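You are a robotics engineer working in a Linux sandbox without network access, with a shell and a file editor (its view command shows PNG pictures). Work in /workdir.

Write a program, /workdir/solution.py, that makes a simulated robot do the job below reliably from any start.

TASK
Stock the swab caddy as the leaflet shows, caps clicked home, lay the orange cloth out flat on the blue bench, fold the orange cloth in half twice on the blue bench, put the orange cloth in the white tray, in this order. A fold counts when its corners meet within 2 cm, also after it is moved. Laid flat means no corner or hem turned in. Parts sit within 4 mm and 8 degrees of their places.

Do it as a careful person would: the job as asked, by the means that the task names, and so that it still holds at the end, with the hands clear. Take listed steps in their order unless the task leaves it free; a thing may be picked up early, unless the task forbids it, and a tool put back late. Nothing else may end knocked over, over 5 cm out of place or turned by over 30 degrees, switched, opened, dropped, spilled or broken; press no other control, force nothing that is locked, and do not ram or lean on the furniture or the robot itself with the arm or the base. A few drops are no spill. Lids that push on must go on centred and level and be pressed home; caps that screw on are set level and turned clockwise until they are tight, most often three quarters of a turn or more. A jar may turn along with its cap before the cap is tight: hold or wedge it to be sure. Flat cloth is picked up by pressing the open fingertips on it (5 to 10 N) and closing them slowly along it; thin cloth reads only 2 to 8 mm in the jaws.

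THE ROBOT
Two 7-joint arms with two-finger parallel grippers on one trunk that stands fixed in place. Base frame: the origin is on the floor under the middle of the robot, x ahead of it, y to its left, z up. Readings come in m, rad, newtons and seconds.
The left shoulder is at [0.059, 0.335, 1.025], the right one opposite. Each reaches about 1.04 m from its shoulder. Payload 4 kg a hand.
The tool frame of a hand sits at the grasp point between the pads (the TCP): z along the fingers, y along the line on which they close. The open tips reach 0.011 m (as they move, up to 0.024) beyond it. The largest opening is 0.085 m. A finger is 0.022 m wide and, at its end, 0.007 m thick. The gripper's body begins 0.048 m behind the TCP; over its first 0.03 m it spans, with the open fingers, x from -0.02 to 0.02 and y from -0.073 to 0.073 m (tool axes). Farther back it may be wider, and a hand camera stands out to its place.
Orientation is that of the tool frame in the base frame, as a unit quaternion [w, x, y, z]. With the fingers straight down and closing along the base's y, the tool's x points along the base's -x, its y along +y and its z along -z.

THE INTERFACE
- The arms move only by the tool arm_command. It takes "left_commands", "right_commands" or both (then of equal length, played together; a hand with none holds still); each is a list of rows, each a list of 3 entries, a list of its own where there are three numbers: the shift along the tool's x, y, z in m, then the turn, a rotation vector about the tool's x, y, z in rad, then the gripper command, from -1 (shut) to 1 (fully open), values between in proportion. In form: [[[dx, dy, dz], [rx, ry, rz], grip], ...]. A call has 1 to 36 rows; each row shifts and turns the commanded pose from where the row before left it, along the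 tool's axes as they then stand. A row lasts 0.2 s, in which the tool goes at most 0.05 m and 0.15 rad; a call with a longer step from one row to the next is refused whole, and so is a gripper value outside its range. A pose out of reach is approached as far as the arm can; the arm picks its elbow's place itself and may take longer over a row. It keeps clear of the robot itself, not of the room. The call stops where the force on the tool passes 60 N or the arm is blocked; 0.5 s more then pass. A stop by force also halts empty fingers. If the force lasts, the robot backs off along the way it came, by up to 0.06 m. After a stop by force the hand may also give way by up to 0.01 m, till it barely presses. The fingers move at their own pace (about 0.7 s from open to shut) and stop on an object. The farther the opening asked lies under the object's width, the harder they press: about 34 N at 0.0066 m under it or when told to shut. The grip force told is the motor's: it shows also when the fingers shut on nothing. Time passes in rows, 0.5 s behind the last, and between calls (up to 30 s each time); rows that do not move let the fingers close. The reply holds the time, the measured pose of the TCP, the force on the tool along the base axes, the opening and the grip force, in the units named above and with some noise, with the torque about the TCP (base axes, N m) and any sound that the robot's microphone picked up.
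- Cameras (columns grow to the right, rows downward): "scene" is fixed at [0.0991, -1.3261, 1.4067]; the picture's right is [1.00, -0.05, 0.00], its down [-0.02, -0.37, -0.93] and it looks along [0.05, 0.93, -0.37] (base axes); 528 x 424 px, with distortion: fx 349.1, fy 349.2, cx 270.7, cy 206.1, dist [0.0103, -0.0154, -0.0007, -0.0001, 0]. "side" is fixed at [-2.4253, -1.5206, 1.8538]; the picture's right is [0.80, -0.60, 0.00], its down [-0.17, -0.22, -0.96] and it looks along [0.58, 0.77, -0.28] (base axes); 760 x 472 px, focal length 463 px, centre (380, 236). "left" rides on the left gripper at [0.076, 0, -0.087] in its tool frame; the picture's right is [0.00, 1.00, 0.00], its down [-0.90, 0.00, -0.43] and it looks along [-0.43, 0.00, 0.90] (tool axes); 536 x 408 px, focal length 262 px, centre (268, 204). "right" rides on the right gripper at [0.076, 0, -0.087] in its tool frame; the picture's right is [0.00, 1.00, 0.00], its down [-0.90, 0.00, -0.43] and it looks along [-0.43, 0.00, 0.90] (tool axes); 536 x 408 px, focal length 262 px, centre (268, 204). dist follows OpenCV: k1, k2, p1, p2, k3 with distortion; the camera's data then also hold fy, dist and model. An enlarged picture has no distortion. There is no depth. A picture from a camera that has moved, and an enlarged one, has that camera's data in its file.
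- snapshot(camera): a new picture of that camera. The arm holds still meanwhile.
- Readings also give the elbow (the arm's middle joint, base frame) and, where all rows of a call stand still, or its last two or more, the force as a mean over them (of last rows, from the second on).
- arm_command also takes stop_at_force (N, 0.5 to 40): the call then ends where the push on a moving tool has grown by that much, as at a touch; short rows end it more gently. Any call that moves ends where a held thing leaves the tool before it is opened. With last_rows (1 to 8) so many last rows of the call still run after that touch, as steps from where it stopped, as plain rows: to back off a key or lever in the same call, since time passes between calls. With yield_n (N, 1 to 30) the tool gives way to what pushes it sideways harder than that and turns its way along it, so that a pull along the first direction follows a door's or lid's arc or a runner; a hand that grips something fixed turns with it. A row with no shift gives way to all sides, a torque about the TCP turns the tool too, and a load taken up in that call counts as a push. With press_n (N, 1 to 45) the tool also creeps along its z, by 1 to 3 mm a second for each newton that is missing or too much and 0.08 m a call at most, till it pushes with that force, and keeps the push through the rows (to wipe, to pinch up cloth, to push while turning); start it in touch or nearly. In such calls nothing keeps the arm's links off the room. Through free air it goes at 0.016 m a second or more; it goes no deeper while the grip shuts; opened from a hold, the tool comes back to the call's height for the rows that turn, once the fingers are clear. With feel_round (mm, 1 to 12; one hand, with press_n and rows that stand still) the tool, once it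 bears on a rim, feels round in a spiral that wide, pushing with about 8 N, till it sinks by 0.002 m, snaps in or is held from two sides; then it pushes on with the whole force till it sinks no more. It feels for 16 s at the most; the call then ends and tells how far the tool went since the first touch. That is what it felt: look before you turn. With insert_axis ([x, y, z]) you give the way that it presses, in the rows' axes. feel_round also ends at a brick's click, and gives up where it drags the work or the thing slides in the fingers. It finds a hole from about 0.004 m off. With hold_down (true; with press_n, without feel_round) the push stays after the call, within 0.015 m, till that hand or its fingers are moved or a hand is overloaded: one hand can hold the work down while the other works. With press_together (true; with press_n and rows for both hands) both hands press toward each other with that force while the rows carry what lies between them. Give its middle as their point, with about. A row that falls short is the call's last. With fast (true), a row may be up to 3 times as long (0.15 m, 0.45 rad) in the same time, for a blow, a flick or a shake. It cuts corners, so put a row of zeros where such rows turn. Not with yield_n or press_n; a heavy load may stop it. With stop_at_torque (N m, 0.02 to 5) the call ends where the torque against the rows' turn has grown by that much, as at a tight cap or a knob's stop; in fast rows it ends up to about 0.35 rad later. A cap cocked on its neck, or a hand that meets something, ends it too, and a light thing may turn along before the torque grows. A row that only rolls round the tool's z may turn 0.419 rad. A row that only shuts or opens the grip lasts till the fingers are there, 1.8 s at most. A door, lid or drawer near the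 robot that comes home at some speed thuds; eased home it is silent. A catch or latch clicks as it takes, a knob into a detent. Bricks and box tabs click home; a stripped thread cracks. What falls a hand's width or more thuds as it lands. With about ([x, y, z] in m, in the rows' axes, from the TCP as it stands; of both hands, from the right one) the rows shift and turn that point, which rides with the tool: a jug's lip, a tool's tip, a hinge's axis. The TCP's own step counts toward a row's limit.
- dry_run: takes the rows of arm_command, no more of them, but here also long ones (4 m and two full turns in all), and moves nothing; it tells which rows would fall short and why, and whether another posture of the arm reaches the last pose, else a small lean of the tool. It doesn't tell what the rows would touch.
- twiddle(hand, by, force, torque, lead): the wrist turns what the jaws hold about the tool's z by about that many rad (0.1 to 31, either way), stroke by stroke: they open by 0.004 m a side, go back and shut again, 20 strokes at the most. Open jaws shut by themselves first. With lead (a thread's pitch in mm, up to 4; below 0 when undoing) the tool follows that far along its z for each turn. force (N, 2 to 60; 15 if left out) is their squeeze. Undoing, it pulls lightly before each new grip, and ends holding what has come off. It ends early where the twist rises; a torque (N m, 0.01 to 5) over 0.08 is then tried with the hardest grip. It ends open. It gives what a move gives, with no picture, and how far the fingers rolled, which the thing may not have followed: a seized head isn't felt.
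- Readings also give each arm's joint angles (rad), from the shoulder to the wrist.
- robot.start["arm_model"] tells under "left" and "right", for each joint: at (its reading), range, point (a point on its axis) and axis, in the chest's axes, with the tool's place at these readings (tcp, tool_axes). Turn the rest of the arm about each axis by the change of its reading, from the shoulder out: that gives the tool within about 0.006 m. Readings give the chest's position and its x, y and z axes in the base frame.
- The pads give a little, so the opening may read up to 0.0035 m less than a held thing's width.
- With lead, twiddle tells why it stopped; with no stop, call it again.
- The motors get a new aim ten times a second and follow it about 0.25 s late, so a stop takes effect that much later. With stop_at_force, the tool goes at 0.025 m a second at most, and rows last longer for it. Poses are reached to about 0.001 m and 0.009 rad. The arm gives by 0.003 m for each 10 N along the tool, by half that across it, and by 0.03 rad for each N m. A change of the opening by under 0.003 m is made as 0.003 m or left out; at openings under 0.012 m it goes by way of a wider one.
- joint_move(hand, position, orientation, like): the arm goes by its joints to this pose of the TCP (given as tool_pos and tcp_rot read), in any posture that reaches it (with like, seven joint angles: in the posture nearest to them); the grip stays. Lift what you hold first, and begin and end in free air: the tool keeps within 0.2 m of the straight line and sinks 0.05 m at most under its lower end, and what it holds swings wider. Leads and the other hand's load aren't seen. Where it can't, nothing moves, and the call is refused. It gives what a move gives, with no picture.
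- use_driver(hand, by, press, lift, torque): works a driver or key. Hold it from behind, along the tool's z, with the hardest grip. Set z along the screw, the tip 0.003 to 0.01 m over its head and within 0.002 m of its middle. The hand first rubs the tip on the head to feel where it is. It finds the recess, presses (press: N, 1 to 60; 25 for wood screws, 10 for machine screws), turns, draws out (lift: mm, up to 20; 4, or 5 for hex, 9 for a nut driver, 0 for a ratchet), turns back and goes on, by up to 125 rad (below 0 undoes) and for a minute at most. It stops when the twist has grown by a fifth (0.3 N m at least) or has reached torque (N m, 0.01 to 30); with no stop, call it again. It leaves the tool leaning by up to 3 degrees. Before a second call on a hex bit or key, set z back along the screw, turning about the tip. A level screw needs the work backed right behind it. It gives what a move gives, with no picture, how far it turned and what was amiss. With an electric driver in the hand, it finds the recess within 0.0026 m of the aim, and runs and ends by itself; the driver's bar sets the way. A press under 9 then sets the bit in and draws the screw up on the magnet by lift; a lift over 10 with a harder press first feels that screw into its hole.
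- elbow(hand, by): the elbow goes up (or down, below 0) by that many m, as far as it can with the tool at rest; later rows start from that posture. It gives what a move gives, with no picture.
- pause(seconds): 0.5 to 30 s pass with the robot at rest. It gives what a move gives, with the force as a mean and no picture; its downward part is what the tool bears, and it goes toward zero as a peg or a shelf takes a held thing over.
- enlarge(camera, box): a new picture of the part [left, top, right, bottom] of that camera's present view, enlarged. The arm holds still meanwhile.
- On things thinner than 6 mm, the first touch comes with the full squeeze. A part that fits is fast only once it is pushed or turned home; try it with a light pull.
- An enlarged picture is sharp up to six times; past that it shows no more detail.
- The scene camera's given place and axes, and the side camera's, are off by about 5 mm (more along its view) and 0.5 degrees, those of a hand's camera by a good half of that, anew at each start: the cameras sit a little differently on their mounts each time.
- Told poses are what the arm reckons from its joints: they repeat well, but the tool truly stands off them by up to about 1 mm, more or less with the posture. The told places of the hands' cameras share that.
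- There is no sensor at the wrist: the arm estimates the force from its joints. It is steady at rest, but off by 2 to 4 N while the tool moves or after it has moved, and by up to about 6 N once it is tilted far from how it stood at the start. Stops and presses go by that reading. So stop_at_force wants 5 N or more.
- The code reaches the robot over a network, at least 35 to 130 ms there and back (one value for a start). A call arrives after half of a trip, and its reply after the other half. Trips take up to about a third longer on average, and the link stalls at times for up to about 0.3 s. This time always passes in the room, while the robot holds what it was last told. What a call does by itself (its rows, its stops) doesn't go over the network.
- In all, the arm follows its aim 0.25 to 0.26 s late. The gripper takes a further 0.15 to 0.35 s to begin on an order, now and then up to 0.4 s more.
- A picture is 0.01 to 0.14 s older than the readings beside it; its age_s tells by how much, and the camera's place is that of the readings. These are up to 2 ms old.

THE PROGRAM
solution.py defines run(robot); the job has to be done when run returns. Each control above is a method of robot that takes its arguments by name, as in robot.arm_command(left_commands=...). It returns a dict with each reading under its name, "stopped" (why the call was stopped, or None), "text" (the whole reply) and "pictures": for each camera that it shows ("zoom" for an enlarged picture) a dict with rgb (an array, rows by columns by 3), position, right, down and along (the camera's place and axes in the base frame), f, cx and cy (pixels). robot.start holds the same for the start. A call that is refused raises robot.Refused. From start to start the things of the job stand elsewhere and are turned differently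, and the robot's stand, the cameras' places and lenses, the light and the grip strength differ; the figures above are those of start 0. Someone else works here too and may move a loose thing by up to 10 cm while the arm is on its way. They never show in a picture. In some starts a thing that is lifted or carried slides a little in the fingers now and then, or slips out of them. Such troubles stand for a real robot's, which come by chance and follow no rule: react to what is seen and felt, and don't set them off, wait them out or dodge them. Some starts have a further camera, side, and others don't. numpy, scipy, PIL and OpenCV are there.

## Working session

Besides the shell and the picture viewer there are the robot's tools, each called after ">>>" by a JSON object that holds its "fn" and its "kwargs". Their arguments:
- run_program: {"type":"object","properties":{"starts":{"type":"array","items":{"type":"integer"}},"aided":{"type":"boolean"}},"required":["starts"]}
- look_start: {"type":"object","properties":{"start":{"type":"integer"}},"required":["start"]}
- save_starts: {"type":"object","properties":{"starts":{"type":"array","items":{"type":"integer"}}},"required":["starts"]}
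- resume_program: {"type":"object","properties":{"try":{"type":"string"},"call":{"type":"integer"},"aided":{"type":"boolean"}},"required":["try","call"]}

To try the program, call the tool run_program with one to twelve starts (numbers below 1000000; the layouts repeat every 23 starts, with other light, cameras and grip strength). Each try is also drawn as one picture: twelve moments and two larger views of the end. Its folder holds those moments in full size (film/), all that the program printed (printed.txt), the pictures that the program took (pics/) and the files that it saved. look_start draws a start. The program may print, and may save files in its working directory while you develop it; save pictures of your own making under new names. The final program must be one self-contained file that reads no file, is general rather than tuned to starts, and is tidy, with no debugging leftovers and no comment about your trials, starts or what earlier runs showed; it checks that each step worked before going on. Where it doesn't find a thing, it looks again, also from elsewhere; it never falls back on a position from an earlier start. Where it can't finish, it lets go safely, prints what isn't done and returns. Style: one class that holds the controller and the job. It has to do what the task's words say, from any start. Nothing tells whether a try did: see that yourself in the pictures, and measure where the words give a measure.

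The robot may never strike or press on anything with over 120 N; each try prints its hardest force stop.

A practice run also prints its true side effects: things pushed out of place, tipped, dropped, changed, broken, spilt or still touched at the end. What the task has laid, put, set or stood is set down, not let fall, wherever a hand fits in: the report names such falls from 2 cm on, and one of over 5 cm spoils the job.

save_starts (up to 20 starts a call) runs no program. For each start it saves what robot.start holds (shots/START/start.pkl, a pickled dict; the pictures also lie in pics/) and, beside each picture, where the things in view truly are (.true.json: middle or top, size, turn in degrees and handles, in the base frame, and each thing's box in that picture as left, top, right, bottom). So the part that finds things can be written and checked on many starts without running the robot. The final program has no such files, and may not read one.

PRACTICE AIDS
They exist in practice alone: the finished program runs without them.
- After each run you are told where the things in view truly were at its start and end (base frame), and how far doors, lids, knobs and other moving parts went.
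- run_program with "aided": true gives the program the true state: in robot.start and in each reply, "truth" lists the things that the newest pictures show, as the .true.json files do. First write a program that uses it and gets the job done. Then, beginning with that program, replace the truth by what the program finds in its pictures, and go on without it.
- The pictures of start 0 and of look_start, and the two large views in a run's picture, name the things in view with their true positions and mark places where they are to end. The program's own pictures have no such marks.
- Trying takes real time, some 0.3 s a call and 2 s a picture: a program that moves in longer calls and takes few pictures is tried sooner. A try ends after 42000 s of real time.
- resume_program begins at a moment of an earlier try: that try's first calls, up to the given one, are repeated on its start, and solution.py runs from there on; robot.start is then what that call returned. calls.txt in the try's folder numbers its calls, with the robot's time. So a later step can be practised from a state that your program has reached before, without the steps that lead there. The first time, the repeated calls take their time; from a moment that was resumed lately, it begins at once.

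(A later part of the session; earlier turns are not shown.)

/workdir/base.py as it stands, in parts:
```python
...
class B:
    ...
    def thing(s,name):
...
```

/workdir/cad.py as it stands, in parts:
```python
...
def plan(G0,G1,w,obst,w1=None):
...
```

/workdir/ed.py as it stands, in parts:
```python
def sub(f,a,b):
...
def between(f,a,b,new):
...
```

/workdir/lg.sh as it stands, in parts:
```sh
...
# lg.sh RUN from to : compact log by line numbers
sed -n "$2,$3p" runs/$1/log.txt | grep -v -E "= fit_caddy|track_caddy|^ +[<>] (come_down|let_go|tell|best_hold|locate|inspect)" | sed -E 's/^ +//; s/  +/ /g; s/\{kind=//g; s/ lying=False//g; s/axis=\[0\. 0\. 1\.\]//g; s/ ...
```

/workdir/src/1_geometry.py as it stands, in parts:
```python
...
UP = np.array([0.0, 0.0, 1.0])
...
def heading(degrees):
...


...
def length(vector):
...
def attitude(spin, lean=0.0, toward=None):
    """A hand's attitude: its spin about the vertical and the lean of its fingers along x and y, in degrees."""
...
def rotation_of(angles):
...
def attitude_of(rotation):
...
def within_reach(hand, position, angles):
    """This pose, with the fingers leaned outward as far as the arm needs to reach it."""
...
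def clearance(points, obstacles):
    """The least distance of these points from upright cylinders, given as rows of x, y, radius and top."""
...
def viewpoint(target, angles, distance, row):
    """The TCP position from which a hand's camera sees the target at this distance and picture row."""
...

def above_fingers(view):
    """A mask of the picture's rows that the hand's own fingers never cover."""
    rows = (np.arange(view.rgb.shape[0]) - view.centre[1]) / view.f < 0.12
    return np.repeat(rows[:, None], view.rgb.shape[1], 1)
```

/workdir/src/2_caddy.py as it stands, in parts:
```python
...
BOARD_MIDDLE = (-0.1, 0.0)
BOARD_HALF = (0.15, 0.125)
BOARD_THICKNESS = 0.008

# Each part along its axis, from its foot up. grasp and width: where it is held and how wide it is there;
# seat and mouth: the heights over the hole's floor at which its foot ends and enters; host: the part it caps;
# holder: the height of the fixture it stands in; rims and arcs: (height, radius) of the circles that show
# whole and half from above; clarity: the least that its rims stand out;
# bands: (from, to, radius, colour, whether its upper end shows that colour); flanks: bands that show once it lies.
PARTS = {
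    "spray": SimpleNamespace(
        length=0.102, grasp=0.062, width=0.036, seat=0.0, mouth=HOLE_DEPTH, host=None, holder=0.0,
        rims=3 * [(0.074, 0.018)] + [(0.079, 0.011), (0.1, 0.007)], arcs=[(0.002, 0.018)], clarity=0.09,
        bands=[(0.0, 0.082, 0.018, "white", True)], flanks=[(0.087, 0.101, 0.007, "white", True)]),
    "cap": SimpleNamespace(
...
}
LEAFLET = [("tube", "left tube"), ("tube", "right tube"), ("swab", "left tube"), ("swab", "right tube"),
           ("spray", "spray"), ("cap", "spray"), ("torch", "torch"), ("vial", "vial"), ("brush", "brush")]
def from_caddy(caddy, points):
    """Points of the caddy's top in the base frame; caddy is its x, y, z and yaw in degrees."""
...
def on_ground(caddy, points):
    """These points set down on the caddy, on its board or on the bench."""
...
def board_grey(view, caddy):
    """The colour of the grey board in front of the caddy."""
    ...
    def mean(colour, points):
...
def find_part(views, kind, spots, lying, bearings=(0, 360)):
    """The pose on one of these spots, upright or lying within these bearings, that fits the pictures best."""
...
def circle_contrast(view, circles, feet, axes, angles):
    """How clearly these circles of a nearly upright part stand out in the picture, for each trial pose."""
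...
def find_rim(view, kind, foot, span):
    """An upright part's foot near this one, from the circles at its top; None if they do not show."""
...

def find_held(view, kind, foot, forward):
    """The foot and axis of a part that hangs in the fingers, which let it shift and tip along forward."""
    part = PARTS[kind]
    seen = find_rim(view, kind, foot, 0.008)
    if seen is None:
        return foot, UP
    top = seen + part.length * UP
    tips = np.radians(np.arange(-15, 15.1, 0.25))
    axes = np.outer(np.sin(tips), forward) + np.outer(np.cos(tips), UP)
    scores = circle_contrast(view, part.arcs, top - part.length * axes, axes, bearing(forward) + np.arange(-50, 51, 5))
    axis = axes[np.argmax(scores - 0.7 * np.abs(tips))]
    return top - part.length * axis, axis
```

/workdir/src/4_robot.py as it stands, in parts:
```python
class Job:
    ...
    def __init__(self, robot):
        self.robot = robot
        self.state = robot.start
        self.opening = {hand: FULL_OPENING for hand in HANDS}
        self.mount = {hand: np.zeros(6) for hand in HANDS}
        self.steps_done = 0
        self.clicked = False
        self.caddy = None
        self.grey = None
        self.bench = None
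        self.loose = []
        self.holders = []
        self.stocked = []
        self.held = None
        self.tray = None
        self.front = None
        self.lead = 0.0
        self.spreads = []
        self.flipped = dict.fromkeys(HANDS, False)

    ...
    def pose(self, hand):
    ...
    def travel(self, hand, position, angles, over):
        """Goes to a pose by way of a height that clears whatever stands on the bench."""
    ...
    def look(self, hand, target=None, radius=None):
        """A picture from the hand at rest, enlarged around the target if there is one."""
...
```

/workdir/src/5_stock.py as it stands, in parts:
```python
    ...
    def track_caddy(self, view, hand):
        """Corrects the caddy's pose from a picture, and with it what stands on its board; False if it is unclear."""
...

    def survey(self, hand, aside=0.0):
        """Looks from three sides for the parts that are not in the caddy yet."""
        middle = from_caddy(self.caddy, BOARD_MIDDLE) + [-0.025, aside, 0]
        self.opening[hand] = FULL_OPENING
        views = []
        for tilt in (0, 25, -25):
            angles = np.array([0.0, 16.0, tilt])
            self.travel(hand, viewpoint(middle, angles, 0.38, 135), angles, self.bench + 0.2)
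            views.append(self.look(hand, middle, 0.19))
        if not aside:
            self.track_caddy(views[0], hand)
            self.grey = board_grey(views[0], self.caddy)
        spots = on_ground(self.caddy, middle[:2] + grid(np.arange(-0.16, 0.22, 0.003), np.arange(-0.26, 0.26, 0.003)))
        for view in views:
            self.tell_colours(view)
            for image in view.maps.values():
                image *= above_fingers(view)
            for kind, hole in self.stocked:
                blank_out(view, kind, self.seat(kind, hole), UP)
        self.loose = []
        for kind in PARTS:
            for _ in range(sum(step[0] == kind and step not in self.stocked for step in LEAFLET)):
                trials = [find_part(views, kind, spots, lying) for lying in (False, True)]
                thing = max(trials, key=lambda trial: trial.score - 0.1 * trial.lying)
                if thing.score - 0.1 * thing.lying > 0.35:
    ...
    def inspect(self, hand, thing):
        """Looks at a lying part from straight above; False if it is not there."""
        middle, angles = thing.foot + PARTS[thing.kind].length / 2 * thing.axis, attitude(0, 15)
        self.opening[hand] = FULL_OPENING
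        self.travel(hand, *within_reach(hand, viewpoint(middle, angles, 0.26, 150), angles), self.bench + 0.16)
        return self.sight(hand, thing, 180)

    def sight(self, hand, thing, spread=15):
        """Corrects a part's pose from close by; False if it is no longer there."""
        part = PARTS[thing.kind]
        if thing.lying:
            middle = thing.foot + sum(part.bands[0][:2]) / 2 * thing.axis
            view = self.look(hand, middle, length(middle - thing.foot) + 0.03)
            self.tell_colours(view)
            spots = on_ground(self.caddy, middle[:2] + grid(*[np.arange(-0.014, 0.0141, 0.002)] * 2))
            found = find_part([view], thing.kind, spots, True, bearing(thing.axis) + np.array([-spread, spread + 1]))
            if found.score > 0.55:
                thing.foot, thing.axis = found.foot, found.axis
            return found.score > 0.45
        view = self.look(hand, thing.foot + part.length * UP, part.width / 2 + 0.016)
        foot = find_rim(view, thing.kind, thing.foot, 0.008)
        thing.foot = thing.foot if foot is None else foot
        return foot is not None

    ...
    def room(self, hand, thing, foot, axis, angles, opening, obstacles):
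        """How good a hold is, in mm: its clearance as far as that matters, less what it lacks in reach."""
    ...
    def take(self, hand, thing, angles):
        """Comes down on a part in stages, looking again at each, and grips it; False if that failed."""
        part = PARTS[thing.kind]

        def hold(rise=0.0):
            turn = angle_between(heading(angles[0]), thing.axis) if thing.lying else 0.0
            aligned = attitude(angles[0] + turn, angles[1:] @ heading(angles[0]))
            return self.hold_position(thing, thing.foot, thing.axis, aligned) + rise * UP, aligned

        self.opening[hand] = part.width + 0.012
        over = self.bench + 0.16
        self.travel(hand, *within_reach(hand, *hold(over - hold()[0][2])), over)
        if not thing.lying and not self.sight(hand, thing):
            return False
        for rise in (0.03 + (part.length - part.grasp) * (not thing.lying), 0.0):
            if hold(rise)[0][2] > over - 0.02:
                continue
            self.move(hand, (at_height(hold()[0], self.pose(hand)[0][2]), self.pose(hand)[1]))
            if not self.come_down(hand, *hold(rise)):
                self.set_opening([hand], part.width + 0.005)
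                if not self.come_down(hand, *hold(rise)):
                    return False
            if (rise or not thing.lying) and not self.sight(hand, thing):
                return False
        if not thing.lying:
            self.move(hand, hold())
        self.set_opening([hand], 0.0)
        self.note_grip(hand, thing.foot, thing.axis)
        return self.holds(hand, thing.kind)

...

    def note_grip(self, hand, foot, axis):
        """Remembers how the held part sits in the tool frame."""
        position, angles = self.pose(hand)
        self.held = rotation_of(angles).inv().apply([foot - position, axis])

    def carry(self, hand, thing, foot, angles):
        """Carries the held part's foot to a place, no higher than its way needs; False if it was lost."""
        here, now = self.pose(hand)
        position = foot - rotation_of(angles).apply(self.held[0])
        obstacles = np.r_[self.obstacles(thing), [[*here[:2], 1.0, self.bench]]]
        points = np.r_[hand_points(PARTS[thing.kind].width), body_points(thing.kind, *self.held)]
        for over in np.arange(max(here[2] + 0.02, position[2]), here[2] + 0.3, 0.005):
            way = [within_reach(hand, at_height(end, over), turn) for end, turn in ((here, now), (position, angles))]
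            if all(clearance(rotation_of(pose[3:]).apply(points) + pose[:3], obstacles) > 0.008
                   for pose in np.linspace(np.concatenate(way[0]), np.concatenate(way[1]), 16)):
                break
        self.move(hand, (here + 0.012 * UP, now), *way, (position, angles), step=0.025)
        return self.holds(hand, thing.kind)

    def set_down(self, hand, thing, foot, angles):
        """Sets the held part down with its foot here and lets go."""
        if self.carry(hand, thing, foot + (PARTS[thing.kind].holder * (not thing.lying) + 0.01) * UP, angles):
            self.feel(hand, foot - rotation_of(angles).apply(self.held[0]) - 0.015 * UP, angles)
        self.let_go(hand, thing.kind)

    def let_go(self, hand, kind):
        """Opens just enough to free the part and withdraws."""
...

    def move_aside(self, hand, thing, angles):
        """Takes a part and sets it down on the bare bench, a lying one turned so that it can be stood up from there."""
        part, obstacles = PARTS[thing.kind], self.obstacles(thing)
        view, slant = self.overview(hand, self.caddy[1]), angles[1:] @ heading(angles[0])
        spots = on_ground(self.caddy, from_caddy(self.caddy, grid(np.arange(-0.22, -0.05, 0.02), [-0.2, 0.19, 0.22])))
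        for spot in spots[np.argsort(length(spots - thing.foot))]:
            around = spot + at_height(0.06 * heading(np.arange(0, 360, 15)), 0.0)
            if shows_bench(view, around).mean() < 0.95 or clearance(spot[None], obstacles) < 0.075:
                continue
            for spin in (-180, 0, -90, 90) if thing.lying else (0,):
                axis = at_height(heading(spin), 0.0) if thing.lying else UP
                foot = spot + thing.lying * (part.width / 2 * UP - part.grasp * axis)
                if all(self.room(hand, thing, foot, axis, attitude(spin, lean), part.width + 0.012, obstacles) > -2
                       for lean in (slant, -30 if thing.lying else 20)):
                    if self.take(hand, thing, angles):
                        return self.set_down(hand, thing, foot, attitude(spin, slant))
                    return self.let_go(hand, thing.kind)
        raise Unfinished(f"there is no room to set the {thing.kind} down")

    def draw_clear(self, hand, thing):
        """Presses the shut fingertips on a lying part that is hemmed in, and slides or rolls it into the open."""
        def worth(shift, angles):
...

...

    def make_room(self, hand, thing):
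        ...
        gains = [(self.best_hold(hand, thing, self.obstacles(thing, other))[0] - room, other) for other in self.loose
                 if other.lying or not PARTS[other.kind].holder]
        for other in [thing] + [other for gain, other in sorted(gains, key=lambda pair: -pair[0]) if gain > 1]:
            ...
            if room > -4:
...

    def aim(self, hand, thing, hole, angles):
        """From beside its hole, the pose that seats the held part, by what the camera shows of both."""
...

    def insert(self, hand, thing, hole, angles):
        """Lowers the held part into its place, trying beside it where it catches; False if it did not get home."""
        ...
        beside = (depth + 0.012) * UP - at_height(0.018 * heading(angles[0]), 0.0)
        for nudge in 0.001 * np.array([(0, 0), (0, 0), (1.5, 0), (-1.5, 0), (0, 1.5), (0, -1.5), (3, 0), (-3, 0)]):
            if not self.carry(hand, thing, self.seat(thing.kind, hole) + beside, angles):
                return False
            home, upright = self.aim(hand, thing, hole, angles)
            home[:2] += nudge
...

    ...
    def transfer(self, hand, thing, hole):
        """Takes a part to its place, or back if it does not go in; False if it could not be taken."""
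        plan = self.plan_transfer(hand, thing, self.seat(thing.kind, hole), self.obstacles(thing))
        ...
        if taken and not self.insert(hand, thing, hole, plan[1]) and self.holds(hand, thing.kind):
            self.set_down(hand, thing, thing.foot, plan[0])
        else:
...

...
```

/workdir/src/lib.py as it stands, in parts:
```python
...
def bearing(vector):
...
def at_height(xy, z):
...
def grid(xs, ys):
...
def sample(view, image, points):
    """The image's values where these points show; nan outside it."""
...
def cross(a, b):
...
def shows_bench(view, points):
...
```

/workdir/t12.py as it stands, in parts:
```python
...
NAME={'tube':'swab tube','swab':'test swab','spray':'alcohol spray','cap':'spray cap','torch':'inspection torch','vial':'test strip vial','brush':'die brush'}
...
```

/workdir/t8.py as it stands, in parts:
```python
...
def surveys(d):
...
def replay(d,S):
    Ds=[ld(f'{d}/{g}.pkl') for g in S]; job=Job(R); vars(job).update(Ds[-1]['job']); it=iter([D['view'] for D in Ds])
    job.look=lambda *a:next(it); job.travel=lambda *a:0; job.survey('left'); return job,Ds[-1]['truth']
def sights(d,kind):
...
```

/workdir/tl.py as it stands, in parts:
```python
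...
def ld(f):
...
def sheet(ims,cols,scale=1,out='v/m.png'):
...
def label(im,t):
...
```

```bash
cd /workdir && cat > t14.py <<'E'
from t8 import *
from t12 import NAME
# every survey with a displaced part: truth against what was found
def table(pats,only=None):
  for pat in pats:
    for dd in sorted(glob.glob(f'runs/{pat}')):
        for S in surveys(dd)[1:]:
            if len(S)<3: continue
            yield dd,S
if __name__=='__main__':
  ims=[]
  for dd,S in table(['073_start104','073_start105']):
    D=ld(f'{dd}/{S[0]}.pkl'); print(dd[5:],S[0],[(t['centre'],t.get('tilt'),t.get('foot_top_z')) for t in D['truth'] if t['name']=='swab tube'])
  for n in ['073_start105/0142','073_start105/0145','073_start105/0148']:
    ims.append(label(ld(f'runs/{n}_survey.pkl')['view'].rgb,n))
  S=surveys('runs/073_start104')
  for k in (1,-1):
    for n in S[k]: ims.append(label(ld(f'runs/073_start104/{n}.pkl')['view'].rgb,'104 '+n))
  sheet(ims,3,0.8)
E
python3 t14.py
```

```text
073_start104 0142_survey [([0.557, 0.353, 0.756], 102, [0.737, 0.775]), ([0.6, 0.325, 0.785], 0, [0.748, 0.823])]
073_start104 0227_survey [([0.559, 0.351, 0.753], 98, [0.737, 0.77]), ([0.601, 0.331, 0.785], 0, [0.748, 0.823])]
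073_start104 0359_survey [([0.833, 0.282, 0.791], 0, [0.754, 0.829]), ([0.583, 0.323, 0.785], 0, [0.748, 0.823])]
073_start104 0468_survey [([0.833, 0.282, 0.791], 0, [0.754, 0.829]), ([0.564, 0.323, 0.777], 0, [0.74, 0.815])]
073_start104 0577_survey [([0.832, 0.281, 0.791], 0, [0.754, 0.829]), ([0.546, 0.325, 0.777], 0, [0.74, 0.815])]
073_start104 0602_survey [([0.832, 0.281, 0.791], 0, [0.754, 0.829]), ([0.546, 0.325, 0.777], 0, [0.74, 0.815])]
073_start104 0729_survey [([0.833, 0.281, 0.791], 0, [0.754, 0.829]), ([0.522, 0.324, 0.777], 0, [0.74, 0.815])]
073_start105 0142_survey [([0.567, 0.368, 0.765], 119, [0.739, 0.792]), ([0.601, 0.325, 0.785], 0, [0.748, 0.823])]
073_start105 0187_survey [([0.567, 0.368, 0.765], 118, [0.739, 0.792]), ([0.825, 0.306, 0.791], 0, [0.754, 0.829])]
```

View /workdir/v/m.png

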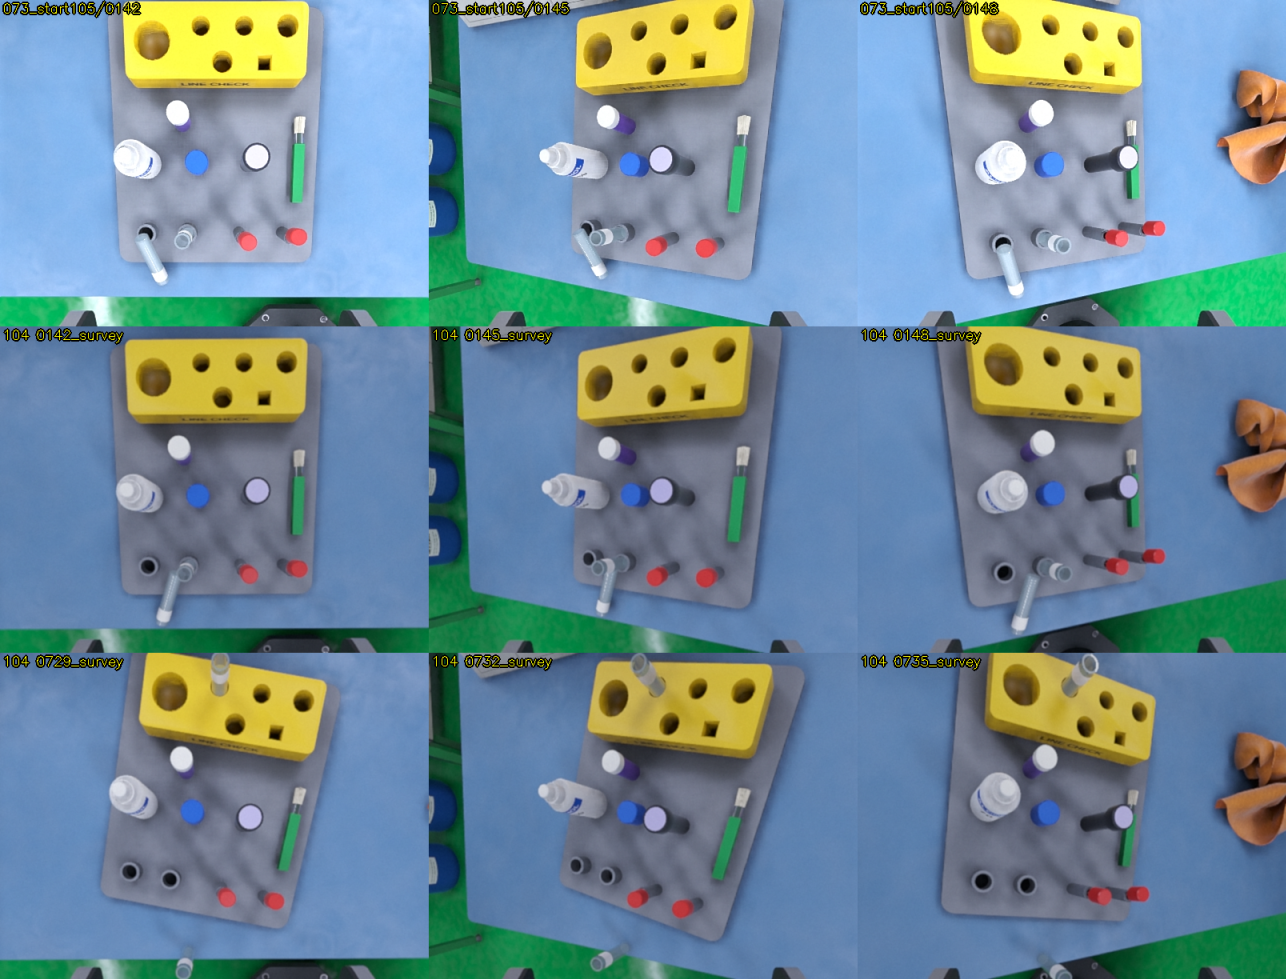

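```bash
cd /workdir && grep -n "stock_part" runs/073_start104/log.txt | head -8; awk '/> stock_part/{n++} n==2' runs/073_start104/log.txt | grep -v -E "find_part \((spray|cap|brush|swab|vial|torch)|> (carry|aim)|< carry" | sed -E 's/^ +//; s/  +/ /g; s/stopped in row ([0-9]+) \(left hand\):/r\1/; s/the force on the tool changed.*/touch/' | cut -c1-170 | sed -n 8,75p; python3 - <<'E'
from t12 import *
for f in sorted(glob.glob('runs/073_start104/*.pkl')):
    n=int(f.split('/')[-1][:4])
    if 130<n<280:
        d=ld(f); print(f.split('/')[-1],[(t['centre'][:2],t['yaw']) for t in d['truth'] if t['name']=='swab caddy'],end='; ')
E
```

```text
44:  > stock_part left tube left tube
258:  < stock_part False
259:  > stock_part left tube left tube
427:  < stock_part False
428:  > stock_part left tube left tube
511:  < stock_part True
512:  > stock_part left tube right tube
697:  < stock_part False
#146 t190.4 l [0.6047, 0.4074, 1.0283] F[0.4, 1.6, 0.7] op 0.0853 
#148 pic 0148_survey
> track_caddy <view> left
= fit_caddy () ([0.8116 0.29 0.782 0.1069], [-0.003 -0.0059 0.0058 0.0009 -0.0001 0.0015], 1)
< track_caddy True
= find_part (tube, False) {kind=tube foot=[0.6014 0.325 0.748 ] axis=[0. 0. 1.] lying=False score=0.8418}
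= find_part (tube, True) {kind=tube foot=[0.5748 0.4145 0.7565] axis=[-0.0787 -0.9969 0. ] lying=True score=0.503}
= find_part (tube, False) {kind=tube foot=[0.549 0.3359 0.74 ] axis=[0. 0. 1.] lying=False score=0.2766}
= find_part (tube, True) {kind=tube foot=[0.5744 0.4144 0.7565] axis=[-0.068 -0.9977 0. ] lying=True score=0.4856}
< survey None
> inspect left {kind=tube foot=[0.5744 0.4144 0.7565] axis=[-0.068 -0.9977 0. ] lying=True score=0.4856}
#149 t195.3 l [0.5148, 0.378, 0.914] F[-0.5, 0.9, -0.2] op 0.0853 
> sight left {kind=tube foot=[0.5744 0.4144 0.7565] axis=[-0.068 -0.9977 0. ] lying=True score=0.4856} 180
#151 pic 0151_sight
= find_part (tube, True) {kind=tube foot=[0.5202 0.3672 0.7565] axis=[ 0.9276 -0.3735 0. ] lying=True score=0.5659}
< sight True
< inspect True
< locate {kind=tube foot=[0.5202 0.3672 0.7565] axis=[ 0.9276 -0.3735 0. ] lying=True score=0.4856}
> transfer left {kind=tube foot=[0.5202 0.3672 0.7565] axis=[ 0.9276 -0.3735 0. ] lying=True score=0.4856} left tube
> plan_transfer left {kind=tube foot=[0.5202 0.3672 0.7565] axis=[ 0.9276 -0.3735 0. ] lying=True score=0.4856} [0.8256 0.306 0.754 ] <(28, 4)>
< plan_transfer ([-21.9333 -9.2762 3.7353], [-49.8931 51.5373 -61.1875])
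> take left {kind=tube foot=[0.5202 0.3672 0.7565] axis=[ 0.9276 -0.3735 0. ] lying=True score=0.4856} [-21.9333 -9.2762 3.7353]
#152 t198.2 l [0.5823, 0.3424, 0.8999] F[-1.3, 2.6, 0.5] op 0.0291 
#153 t199.0 l [0.5813, 0.342, 0.8996] F[0.1, 2.4, 1.1] op 0.0291 
> come_down left [0.5818 0.3424 0.8056] [-21.9333 -9.2762 3.7353]
#154 t203.5 l [0.5819, 0.3423, 0.805] F[0.6, 2.1, 2.2] op 0.0291 stop_at_force=6 
< come_down True
> sight left {kind=tube foot=[0.5202 0.3672 0.7565] axis=[ 0.9276 -0.3735 0. ] lying=True score=0.4856}
#156 pic 0156_sight
= find_part (tube, True) {kind=tube foot=[0.5266 0.3543 0.7565] axis=[ 0.9886 -0.1504 0. ] lying=True score=0.4681}
< sight True
#157 t205.5 l [0.582, 0.3424, 0.8053] F[0.6, 2.3, 2.0] op 0.0291 
> come_down left [0.5818 0.3424 0.7756] [-21.9333 -9.2762 3.7353]
#158 t207.1 l [0.5818, 0.3415, 0.7884] F[0.2, 0.4, 1.4] op 0.0291 stop_at_force=6 STOP r5 touch
< come_down False
#159 t208.3 l [0.5819, 0.3415, 0.7885] F[0.5, 0.6, 1.5] op 0.0220 
> come_down left [0.5818 0.3424 0.7756] [-21.9333 -9.2762 3.7353]
#160 t209.8 l [0.5816, 0.3415, 0.7786] F[-1.6, -0.9, 2.9] op 0.0223 stop_at_force=6 STOP r3 touch
< come_down True
#161 t210.9 l [0.5817, 0.3419, 0.7787] F[-0.3, -1.4, 0.9] op 0.0167 
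< take True
> insert left {kind=tube foot=[0.5202 0.3672 0.7565] axis=[ 0.9276 -0.3735 0. ] lying=True score=0.4856} left tube [-49.8931 51.5373 -61.1875]
#162 t216.6 l [0.8002, 0.3386, 0.8589] F[-1.5, 0.3, -1.3] op 0.0167 
< aim ([0.811 0.3228 0.8205], [-50.1826 51.579 -61.1049])
#163 t217.5 l [0.8105, 0.323, 0.8615] F[-0.9, 1.9, -0.4] op 0.0167 
#164 t218.3 l [0.8113, 0.323, 0.86] F[-1.2, 1.3, 0.1] op 0.0167 
#165 t220.0 l [0.8113, 0.3233, 0.8466] F[-1.2, 1.3, 0.3] op 0.0167 stop_at_force=6 STOP r5 touch
#166 t221.3 l [0.8115, 0.3228, 0.8466] F[-0.1, 1.0, 1.5] op 0.0167 stop_at_force=11 STOP r4 touch
#167 t234.9 l [0.806, 0.3259, 0.8393] F[-1.2, 1.7, -1.7] op 0.0167 press_n=8 feel_round=5 STOP r3 it sank and bears again, or is held from 
#168 t235.9 l [0.8055, 0.3258, 0.8618] F[-0.6, 0.4, -1.1] op 0.0167 
#169 t237.4 l [0.8004, 0.3365, 0.8597] F[-0.1, 1.2, 0.4] op 0.0167 
< aim ([0.811 0.3228 0.8205], [-50.1826 51.579 -61.1049])
#170 t238.3 l [0.8105, 0.3231, 0.8608] F[-0.3, 1.5, 0.0] op 0.0167 
#171 t239.1 l [0.8116, 0.3232, 0.8604] F[-2.1, 2.2, -0.4] op 0.0167 
#172 t240.9 l [0.8111, 0.3231, 0.8449] F[-0.3, 1.9, 0.7] op 0.0167 stop_at_force=6 STOP r6 touch
#173 t242.2 l [0.8112, 0.3233, 0.8448] F[0.1, 1.1, 0.5] op 0.0167 stop_at_force=11 STOP r4 touch
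#174 t249.3 l [0.8099, 0.3182, 0.8386] F[-0.6, -0.1, 1.8] op 0.0167 press_n=8 feel_round=5 STOP r3 it sank and bears again, or is held from 
#175 t250.2 l [0.8095, 0.3186, 0.8606] F[-1.4, 1.2, -1.2] op 0.0167 
#176 t251.8 l [0.8001, 0.3367, 0.8607] F[-1.9, 2.5, 0.4] op 0.0167 
< aim ([0.811 0.3228 0.8205], [-50.1826 51.579 -61.1049])
#177 t252.5 l [0.8115, 0.3233, 0.8605] F[-0.7, 1.7, -1.7] op 0.0167 
#178 t253.3 l [0.8131, 0.3225, 0.8599] F[-1.1, 1.9, -0.9] op 0.0167 
#179 t255.0 l [0.8128, 0.3228, 0.8463] F[-1.2, 1.1, 0.1] op 0.0167 stop_at_force=6 STOP r5 touch
#180 t256.3 l [0.8128, 0.3227, 0.8451] F[-1.1, 1.8, -1.9] op 0.0167 stop_at_force=11 STOP r4 touch
#181 t273.7 l [0.8124, 0.3158, 0.8373] F[5.9, 1.7, 6.5] op 0.0167 press_n=8 feel_round=5 
#182 t274.7 l [0.8092, 0.3149, 0.8539] F[-1.8, 1.3, -1.6] op 0.0167 
#183 t276.2 l [0.7996, 0.337, 0.861] F[-2.2, 2.2, -1.0] op 0.0167 
< aim ([0.811 0.3228 0.8205], [-50.1826 51.579 -61.1049])
0139_is_home.pkl [([0.81, 0.29], -90.0)]; 0142_survey.pkl [([0.81, 0.29], -90.0)]; 0145_survey.pkl [([0.81, 0.29], -90.0)]; 0148_survey.pkl [([0.81, 0.29], -90.0)]; 0151_sight.pkl [([0.81, 0.29], -90.0)]; 0156_sight.pkl [([0.81, 0.29], -90.0)]; 0224_is_home.pkl [([0.816, 0.277], -98.0)]; 0227_survey.pkl [([0.816, 0.277], -98.0)]; 0230_survey.pkl [([0.816, 0.277], -98.0)]; 0233_survey.pkl [([0.816, 0.277], -98.0)]; 0236_sight.pkl [([0.816, 0.277], -98.0)]; 0241_sight.pkl [([0.816, 0.277], -98.0)]; 0256_is_home.pkl [([0.816, 0.268], -99.0)]; 0259_sight.pkl [([0.816, 0.268], -99.0)]; 0263_sight.pkl [([0.816, 0.268], -99.0)]; 0267_sight.pkl [([0.816, 0.268], -99.0)]; 0272_aim.pkl [([0.816, 0.268], -99.0)]; 0274_aim.pkl [([0.816, 0.268], -99.0)]; 
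```

```bash
cd /workdir && cat > t15.py <<'E'
from t12 import *
import re
def lying_sights(kind,pats=('06[5-9]*','07*')):
  for pat in pats:
    for f in sorted(glob.glob(f'runs/{pat}/log.txt')):
        L=open(f).read()
        for m in re.finditer(r'> sight left \{kind=(%s) foot=\[(.*?)\] axis=\[(.*?)\] lying=True(.*)\n.*pic (\S+)'%kind,L):
            yield f[:-8],m[5],SimpleNamespace(kind=m[1],foot=np.fromstring(m[2],sep=' '),axis=np.fromstring(m[3],sep=' '),lying=True),m[4].endswith('180')
if __name__=='__main__':
  ims=[]
  for run,n,th,far in lying_sights(sys.argv[1]):
    d=ld(f'{run}/{n}.pkl'); t=[(t['centre'],t['tilt']) for t in d['truth'] if t['name']==NAME[th.kind] and t.get('tilt',0)>20]
    print(run[5:],n[:4],far,t)
    if far: ims.append(label(d['view'].rgb,run[5:]+' '+n[:4]))
  sheet(ims[:16],4,0.6)
E
python3 t15.py tube
```

```text
066_start0 0099 False []
066_start0 0116 False []
066_start0 0137 False []
068_start4 0072 False [([0.795, 0.31, 0.79], 90)]
068_start4 0080 False [([0.795, 0.31, 0.79], 90)]
068_start4 0099 False [([0.711, 0.459, 0.749], 90)]
068_start4 0104 False [([0.779, 0.521, 0.749], 90)]
068_start4 0118 False [([0.779, 0.521, 0.749], 90)]
068_start4 0126 False [([0.779, 0.521, 0.749], 90)]
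068_start4 0145 False [([0.702, 0.455, 0.749], 90)]
068_start4 0150 False [([0.702, 0.455, 0.749], 90)]
073_start104 0151 True [([0.557, 0.353, 0.756], 102)]
073_start104 0156 False [([0.557, 0.353, 0.756], 102)]
073_start104 0236 True [([0.559, 0.351, 0.753], 98)]
073_start104 0241 False [([0.559, 0.351, 0.753], 98)]
073_start104 0595 True []
073_start107 0096 True [([0.668, 0.277, 0.756], 90)]
073_start107 0128 True [([0.668, 0.276, 0.757], 90)]
073_start107 0133 False [([0.668, 0.276, 0.757], 90)]
```

View /workdir/v/m.png

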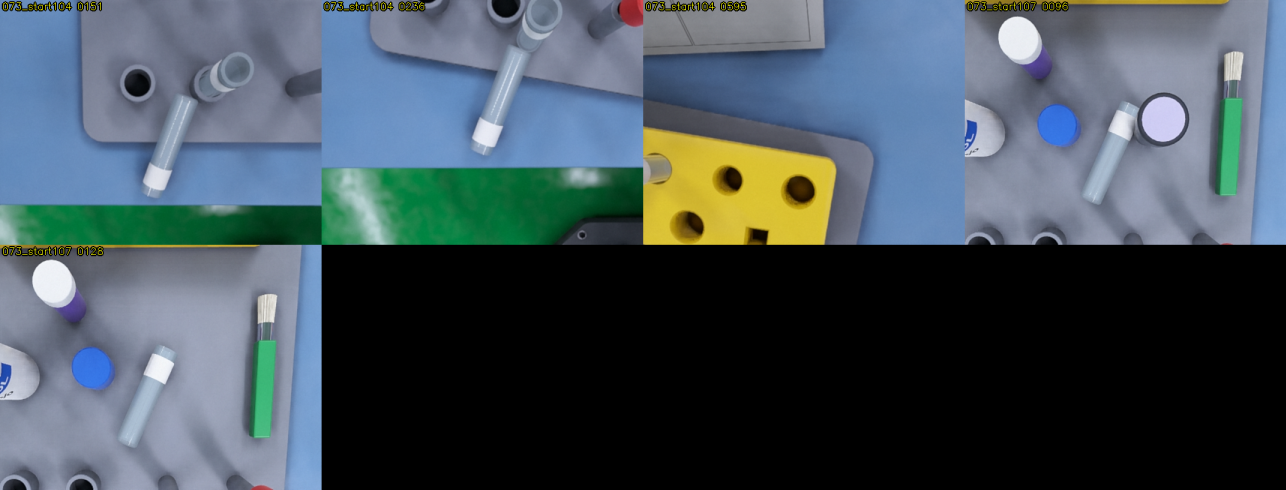

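```bash
cd /workdir && cat t10.py; cat > t16.py <<'E'
from t15 import *
def grain(view, middle):
    ticks = np.arange(-0.008, 0.0081, 0.001)
    shade = sample(view, view.rgb, middle + at_height(grid(ticks, ticks), 0.01)).sum(-1).reshape(len(ticks), -1)
    slopes = np.reshape(np.gradient(shade), (2, -1))
    w,v=np.linalg.eigh(slopes @ slopes.T)
    return bearing(v[:, 0]),w[1]/w[0]
ims=[]
for run,n,th,far in lying_sights('cap'):
    d=ld(f'{run}/{n}.pkl'); t=[t for t in d['truth'] if t['name']=='spray cap']
    if not t: continue
    t=t[0]; mid=th.foot+0.0145*th.axis
    g=grain(d['view'],mid)
    print(run[5:],n[:4],far,t['centre'],t['yaw'],t['tilt'],'belief',np.round(mid,3),round(bearing(th.axis)),'grain %.0f %.0f'%g)
    ims.append(label(d['view'].rgb,run[5:]+' '+n[:4]))
sheet(ims[-12:],4,0.5)
E
python3 t16.py
```

```text
from t8 import *
names={'spray':'alcohol spray','cap':'spray cap','brush':'die brush','swab':'test swab','vial':'test strip vial','torch':'inspection torch','tube':'swab tube'}
n=0
for d in sum([sorted(glob.glob(f'runs/{p}*')) for p in sys.argv[1:]],[]):
    if not glob.glob(d+'/log.txt'): continue
    for S in surveys(d)[:4]:
        if len(S)!=3: continue
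        job,T=replay(d,S); n+=1; bad=[]
        for th in job.loose:
            c=th.foot+PARTS[th.kind].length/2*th.axis; e=min([length(c[:2]-t['centre'][:2]) for t in T if t['name']==names[th.kind]],default=1)
            if e>0.009: bad.append((th.kind,show(th),round(e*1000)))
        miss=9-len(job.stocked)-len(job.loose)
        if bad or miss: print(d,S[0],'missing',miss,bad)
print(n,'surveys')
072_start0 0257 True [0.622, 0.362, 0.761] -17.0 90 belief [0.621 0.36  0.761] 75 grain -108 60
072_start0 0275 True [0.624, 0.361, 0.762] -18.0 90 belief [0.624 0.36  0.761] 162 grain -109 53
072_start0 0280 False [0.624, 0.361, 0.762] -18.0 90 belief [0.624 0.362 0.761] 164 grain -110 19
072_start0 0357 True [0.624, 0.364, 0.761] -18.0 90 belief [0.622 0.363 0.761] 75 grain -109 60
072_start0 0362 False [0.624, 0.364, 0.761] -18.0 90 belief [0.624 0.366 0.761] 160 grain -109 29
072_start0 0439 True [0.624, 0.366, 0.761] -21.0 90 belief [0.623 0.365 0.761] 72 grain -112 68
072_start0 0444 False [0.624, 0.366, 0.761] -21.0 90 belief [0.623 0.364 0.761] 159 grain -115 33
072_start0 0521 True [0.625, 0.368, 0.761] -23.0 90 belief [0.624 0.367 0.761] 71 grain -114 72
072_start0 0526 False [0.625, 0.368, 0.761] -23.0 90 belief [0.626 0.37  0.761] 158 grain -116 40
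072_start0 0603 True [0.626, 0.37, 0.761] -23.0 90 belief [0.625 0.369 0.761] 69 grain -114 79
072_start0 0621 True [0.625, 0.369, 0.762] -25.0 90 belief [0.624 0.368 0.761] 67 grain -116 106
073_start102 0203 True [0.648, 0.316, 0.762] -97.0 90 belief [0.648 0.314 0.761] 179 grain 172 11
073_start102 0208 False [0.648, 0.316, 0.762] -97.0 90 belief [0.65  0.314 0.761] -99 grain 173 4
073_start102 0286 True [0.643, 0.307, 0.762] -100.0 90 belief [0.644 0.308 0.761] 170 grain 171 18
073_start102 0291 False [0.643, 0.307, 0.762] -100.0 90 belief [0.643 0.306 0.761] 171 grain 171 27
```

View /workdir/v/m.png

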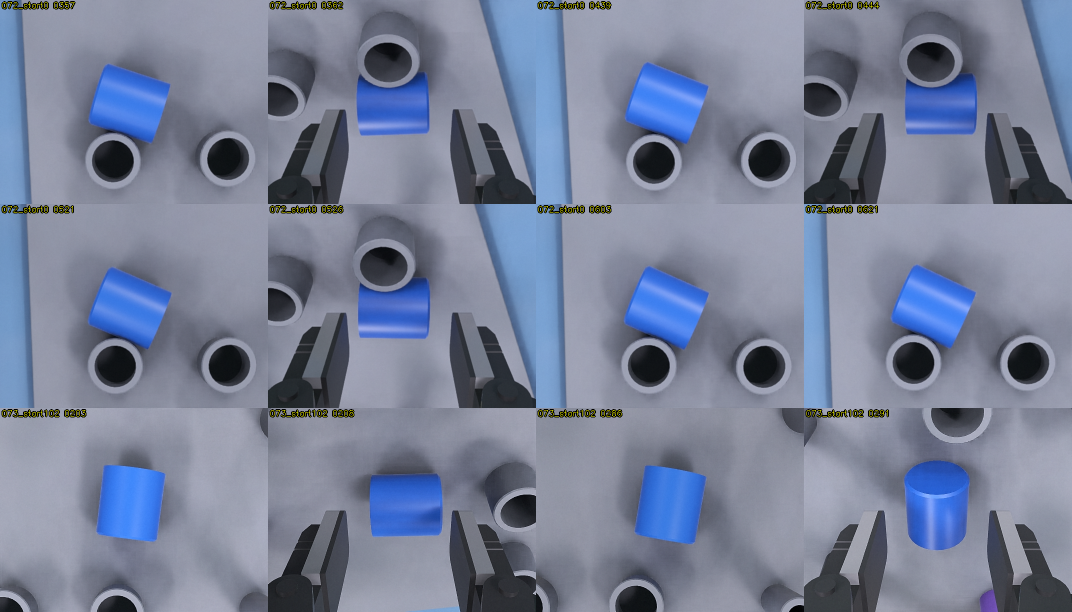

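```bash
cd /workdir && cp -r src old/src_073 && python3 - <<'E'
from ed import *
import re
between('1_geometry.py','def above_fingers(',None,'''def above_fingers(view, gap=0.0):
    """A mask of the picture that leaves out the hand's own fingers, but for this gap between them."""
    rows, columns = (np.indices(view.rgb.shape[:2]) - view.centre[::-1, None, None]) / view.f
    return (rows < 0.12) | (np.abs(columns) < gap)

''')
s=open('src/2_caddy.py').read()
s=re.sub(r' arcs=\[[^\]]*\],','',s); open('src/2_caddy.py','w').write(s)
sub('2_caddy.py','''rims and arcs: (height, radius) of the circles that show
# whole and half from above; clarity: the least that its rims stand out;''','''rims: (height, radius) of the circles that show from above;
# clarity: the least that its rims stand out;''')
sub('2_caddy.py','''LEAFLET = [''','''NUDGES = 0.001 * np.array([(0, 0), (0, 0), (1.5, 0), (-1.5, 0), (0, 1.5), (0, -1.5), (3, 0), (-3, 0)])
LEAFLET = [''')
between('2_caddy.py','def find_held(',None,'''def find_held(view, kind, foot, forward):
    """The foot and axis of a part that hangs in the fingers; a swab, taken from a wide holder, may lean forward."""
    part = PARTS[kind]
    seen = find_rim(view, kind, foot, 0.007)
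    if seen is None or kind != "swab":
        return foot if seen is None else seen, UP
    top = seen + part.length * UP
    tips = np.radians(np.arange(-8, 8.1, 0.25))
    axes = np.outer(np.sin(tips), forward) + np.outer(np.cos(tips), UP)
    height, _, radius, *_ = part.bands[0]
    scores = circle_contrast(view, [(height, radius)], top - part.length * axes, axes,
                             bearing(forward) + np.arange(-50, 51, 5))
    axis = axes[np.argmax(scores - 0.7 * np.abs(tips))]
    return top - part.length * axis, axis


def shades(view, middle, first, second):
    """The picture's log brightness on a small square of the plane that two directions span."""
    ticks = np.arange(-0.006, 0.0061, 0.001)
    colours = sample(view, view.rgb, middle + grid(ticks, ticks) @ [first, second])
    return np.log(np.nan_to_num(colours).sum(-1) + 20).reshape(len(ticks), -1)


def grain_of(view, top, near):
    """The axis of a lying cylinder, along which the shade on its top stays the same; the sense nearest to this one."""
    slopes = np.reshape(np.gradient(shades(view, top, *np.eye(3)[:2])), (2, -1))
    axis = at_height(np.linalg.eigh(slopes @ slopes.T)[1][:, 0], 0.0)
    return axis if axis @ near > 0 else -axis
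''')
sub('5_stock.py','''    def survey(self, hand, aside=0.0):
        """Looks from three sides for the parts that are not in the caddy yet."""
        middle = from_caddy(self.caddy, BOARD_MIDDLE) + [-0.025, aside, 0]''','''    def survey(self, hand, aside):
        """Looks from three sides for the parts that are not in the caddy yet, and for room on the bench."""
        middle = from_caddy(self.caddy, BOARD_MIDDLE) + [-0.025, aside, 0]''')
sub('5_stock.py','''            self.grey = board_grey(views[0], self.caddy)
''','''            self.grey = board_grey(views[0], self.caddy)
            beside = on_ground(self.caddy, from_caddy(self.caddy, grid(np.arange(-0.22, -0.05, 0.02), SPARE_ROWS)))
            around = beside[:, None] + at_height(0.06 * heading(np.arange(0, 360, 15)), 0.0)
            self.spare = beside[np.any([shows_bench(view, around) for view in views], 0).mean(1) > 0.95]
''')
sub('5_stock.py','np.arange(-0.16, 0.22, 0.003)','np.arange(-0.18, 0.22, 0.003)')
sub('5_stock.py','image *= above_fingers(view)','image *= above_fingers(view, 0.28)')
sub('2_caddy.py','''BOARD_THICKNESS = 0.008
''','''BOARD_THICKNESS = 0.008
SPARE_ROWS = (-0.2, 0.19, 0.22)
''')
sub('4_robot.py','''        self.holders = []
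''','''        self.holders = []
        self.spare = []
''')
sub('5_stock.py','''        return self.sight(hand, thing, 180)
''','''        if not self.sight(hand, thing, 180):
            return False
        if thing.kind == "cap":
            self.tell_ends(hand, thing)
        return True

    def tell_ends(self, hand, thing):
        """Points a lying cap's axis at its closed end, which is evenly lit where the hollow one is not."""
        half = PARTS[thing.kind].length / 2
        middle, away = thing.foot + half * thing.axis, thing.axis * np.sign(thing.axis[0] or 1.0)
        end, angles = middle - half * away, attitude(bearing(away), 30)
        self.travel(hand, *within_reach(hand, viewpoint(end, angles, 0.28, 60), angles), self.bench + 0.16)
        closed = shades(self.look(hand, end, 0.03), end, UP, np.cross(UP, away)).std() < 0.04
        thing.axis = -away if closed else away
        thing.foot = middle - half * thing.axis
''')
sub('5_stock.py','''            found = find_part([view], thing.kind, spots, True, bearing(thing.axis) + np.array([-spread, spread + 1]))
''','''            bearings = bearing(thing.axis) + np.array([-spread, spread + 1])
            if thing.kind == "cap":
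                bearings = bearing(grain_of(view, middle + 0.012 * UP, thing.axis)) + np.array([0, 1])
            found = find_part([view], thing.kind, spots, True, bearings)
''')
sub('5_stock.py','''        self.note_grip(hand, thing.foot, thing.axis)
''','''        self.held = self.in_tool(hand, thing.foot, thing.axis)
''')
between('5_stock.py','    def note_grip(','    def carry(','''    def in_tool(self, hand, foot, axis):
        """A part's foot and axis in the tool frame."""
        position, angles = self.pose(hand)
        return rotation_of(angles).inv().apply([foot - position, axis])

''')
between('5_stock.py','    def move_aside(','    def draw_clear(','''    def spare_place(self, hand, thing, angles):
        """A foot and an attitude with which a part, taken in this attitude, can be set down on the bare bench.

        A lying part is turned so that it can be stood up from there; a swab cannot stand there and goes back."""
        part, obstacles = PARTS[thing.kind], self.obstacles(thing)
        slant = angles[1:] @ heading(angles[0])
        for spot in sorted(self.spare, key=lambda spot: length(spot - thing.foot)):
            if clearance(spot[None], obstacles) < 0.075 or (thing.kind == "swab" and not thing.lying):
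                continue
            for spin in (-180, 0, -90, 90) if thing.lying else (0,):
                axis = at_height(heading(spin), 0.0) if thing.lying else UP
                foot = spot + thing.lying * (part.width / 2 * UP - part.grasp * axis)
                if all(self.room(hand, thing, foot, axis, attitude(spin, lean), part.width + 0.012, obstacles) > -2
                       for lean in (slant, -30 if thing.lying else 20)):
                    return foot, attitude(spin, slant)
        return thing.foot, angles

    def move_aside(self, hand, thing, angles):
        if self.take(hand, thing, angles):
            self.set_down(hand, thing, angles)
        else:
            self.let_go(hand, thing.kind)

''')
sub('5_stock.py','''    def set_down(self, hand, thing, foot, angles):
        """Sets the held part down with its foot here and lets go."""
''','''    def set_down(self, hand, thing, angles):
        """Sets the part that was taken in this attitude down in a spare place and lets go."""
        foot, angles = self.spare_place(hand, thing, angles)
''')
sub('5_stock.py','self.set_down(hand, thing, thing.foot, plan[0])','self.set_down(hand, thing, plan[0])')
sub('5_stock.py',"Takes a part to its place, or back if it does not go in;","Takes a part to its place, or aside if it does not go in;")
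sub('5_stock.py','''                 if other.lying or not PARTS[other.kind].holder]''','''                 if other.lying or other.kind != "swab"]''')
between('5_stock.py','    def aim(','    def insert(','''    def aim(self, hand, thing, hole, angles, as_gripped):
        """From beside its hole, the pose that seats the held part: as it was gripped, or as the camera shows it now."""
        part, held = PARTS[thing.kind], self.held
        if not thing.lying:
            self.track_caddy(self.look(hand), hand)
        seat = self.seat(thing.kind, hole)
        if not thing.lying and part.host:
            view = self.look(hand, seat + (part.mouth - part.seat) * UP, 0.03)
            host = find_rim(view, part.host, self.seat(part.host, hole), 0.004)
            seat = seat if host is None else at_height(host, seat[2])
        if not thing.lying and not as_gripped:
            position, now = self.pose(hand)
            top = position + rotation_of(now).apply(held[0] + part.length * held[1])
            view = self.look(hand, top - (part.length - part.rims[0][0]) * UP, part.width / 2 + 0.016)
            seen = find_held(view, thing.kind, top - part.length * UP, at_height(heading(now[0]), 0.0))
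            held = self.in_tool(hand, *seen)
        upright = Rotation.from_rotvec(np.cross(rotation_of(angles).apply(held[1]), UP)) * rotation_of(angles)
        return seat - upright.apply(held[0]), attitude_of(upright)

''')
sub('5_stock.py','''        for nudge in 0.001 * np.array([(0, 0), (0, 0), (1.5, 0), (-1.5, 0), (0, 1.5), (0, -1.5), (3, 0), (-3, 0)]):
''','''        for count, nudge in enumerate(NUDGES[:3] if thing.lying else NUDGES):
''')
sub('5_stock.py','self.aim(hand, thing, hole, angles)','self.aim(hand, thing, hole, angles, as_gripped=count == 1)')
E
./build.sh; sed -n 24,50p src/2_caddy.py; awk 'length>120{print FILENAME":"FNR": "length}' src/[0-9]*.py; sed -i "s/job.survey('left')/job.survey('left',0.0)/; s/vars(job).update(Ds\[-1\]\['job'\])/vars(job).update(Ds[-1]['job'])/" t8.py; time python3 t10.py 073_start104 073_start105 073_start107 072 071 069 068 066
```

```text
1755 solution.py
# clarity: the least that its rims stand out;
# bands: (from, to, radius, colour, whether its upper end shows that colour); flanks: bands that show once it lies.
PARTS = {
    "spray": SimpleNamespace(
        length=0.102, grasp=0.062, width=0.036, seat=0.0, mouth=HOLE_DEPTH, host=None, holder=0.0,
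        rims=3 * [(0.074, 0.018)] + [(0.079, 0.011), (0.1, 0.007)], clarity=0.09,
        bands=[(0.0, 0.082, 0.018, "white", True)], flanks=[(0.087, 0.101, 0.007, "white", True)]),
    "cap": SimpleNamespace(
        length=0.029, grasp=0.020, width=0.027, seat=0.078, mouth=0.102, host="spray", holder=0.0,
        rims=[(0.0285, 0.0134)], clarity=0.3,
        bands=[(0.0, 0.029, 0.0134, "blue", True)], flanks=[]),
    "brush": SimpleNamespace(
        length=0.101, grasp=0.062, width=0.013, seat=0.0, mouth=HOLE_DEPTH, host=None, holder=0.0,
        rims=[], clarity=0.0,
        bands=[(0.0, 0.070, 0.0065, "green", False), (0.082, 0.101, 0.006, "white", True)], flanks=[]),
    "swab": SimpleNamespace(
        length=0.076, grasp=0.068, width=0.018, seat=0.019, mouth=0.075, host="tube", holder=0.05,
        rims=[(0.076, 0.0089)], clarity=0.3,
        bands=[(0.056, 0.076, 0.009, "red", True)], flanks=[(0.003, 0.05, 0.0012, "pale", False)]),
    "vial": SimpleNamespace(
        length=0.056, grasp=0.050, width=0.023, seat=0.0, mouth=HOLE_DEPTH, host=None, holder=0.0,
        rims=[(0.0555, 0.0114)], clarity=0.23,
        bands=[(0.0, 0.044, 0.010, "purple", False), (0.045, 0.056, 0.0114, "white", True)], flanks=[]),
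    "torch": SimpleNamespace(
        length=0.085, grasp=0.074, width=0.027, seat=0.0, mouth=HOLE_DEPTH, host=None, holder=0.0,
        rims=[(0.084, 0.0134), (0.085, 0.0112)], clarity=0.3,
        bands=[(0.0, 0.084, 0.011, "black", False), (0.085, 0.085, 0.011, "white", True)],
runs/073_start105 0142_survey missing 1 []
runs/073_start105 0187_survey missing 1 []
runs/072_start11 0098_survey missing 1 []
runs/068_start0 0063_survey missing 1 []
runs/068_start0 0098_survey missing 1 []
runs/066_start0 0063_survey missing 1 []
runs/066_start0 0107_survey missing 1 []
runs/066_start2 0207_survey missing 1 []
82 surveys
real	1m38.738s
user	1m36.075s
sys	0m0.821s
```

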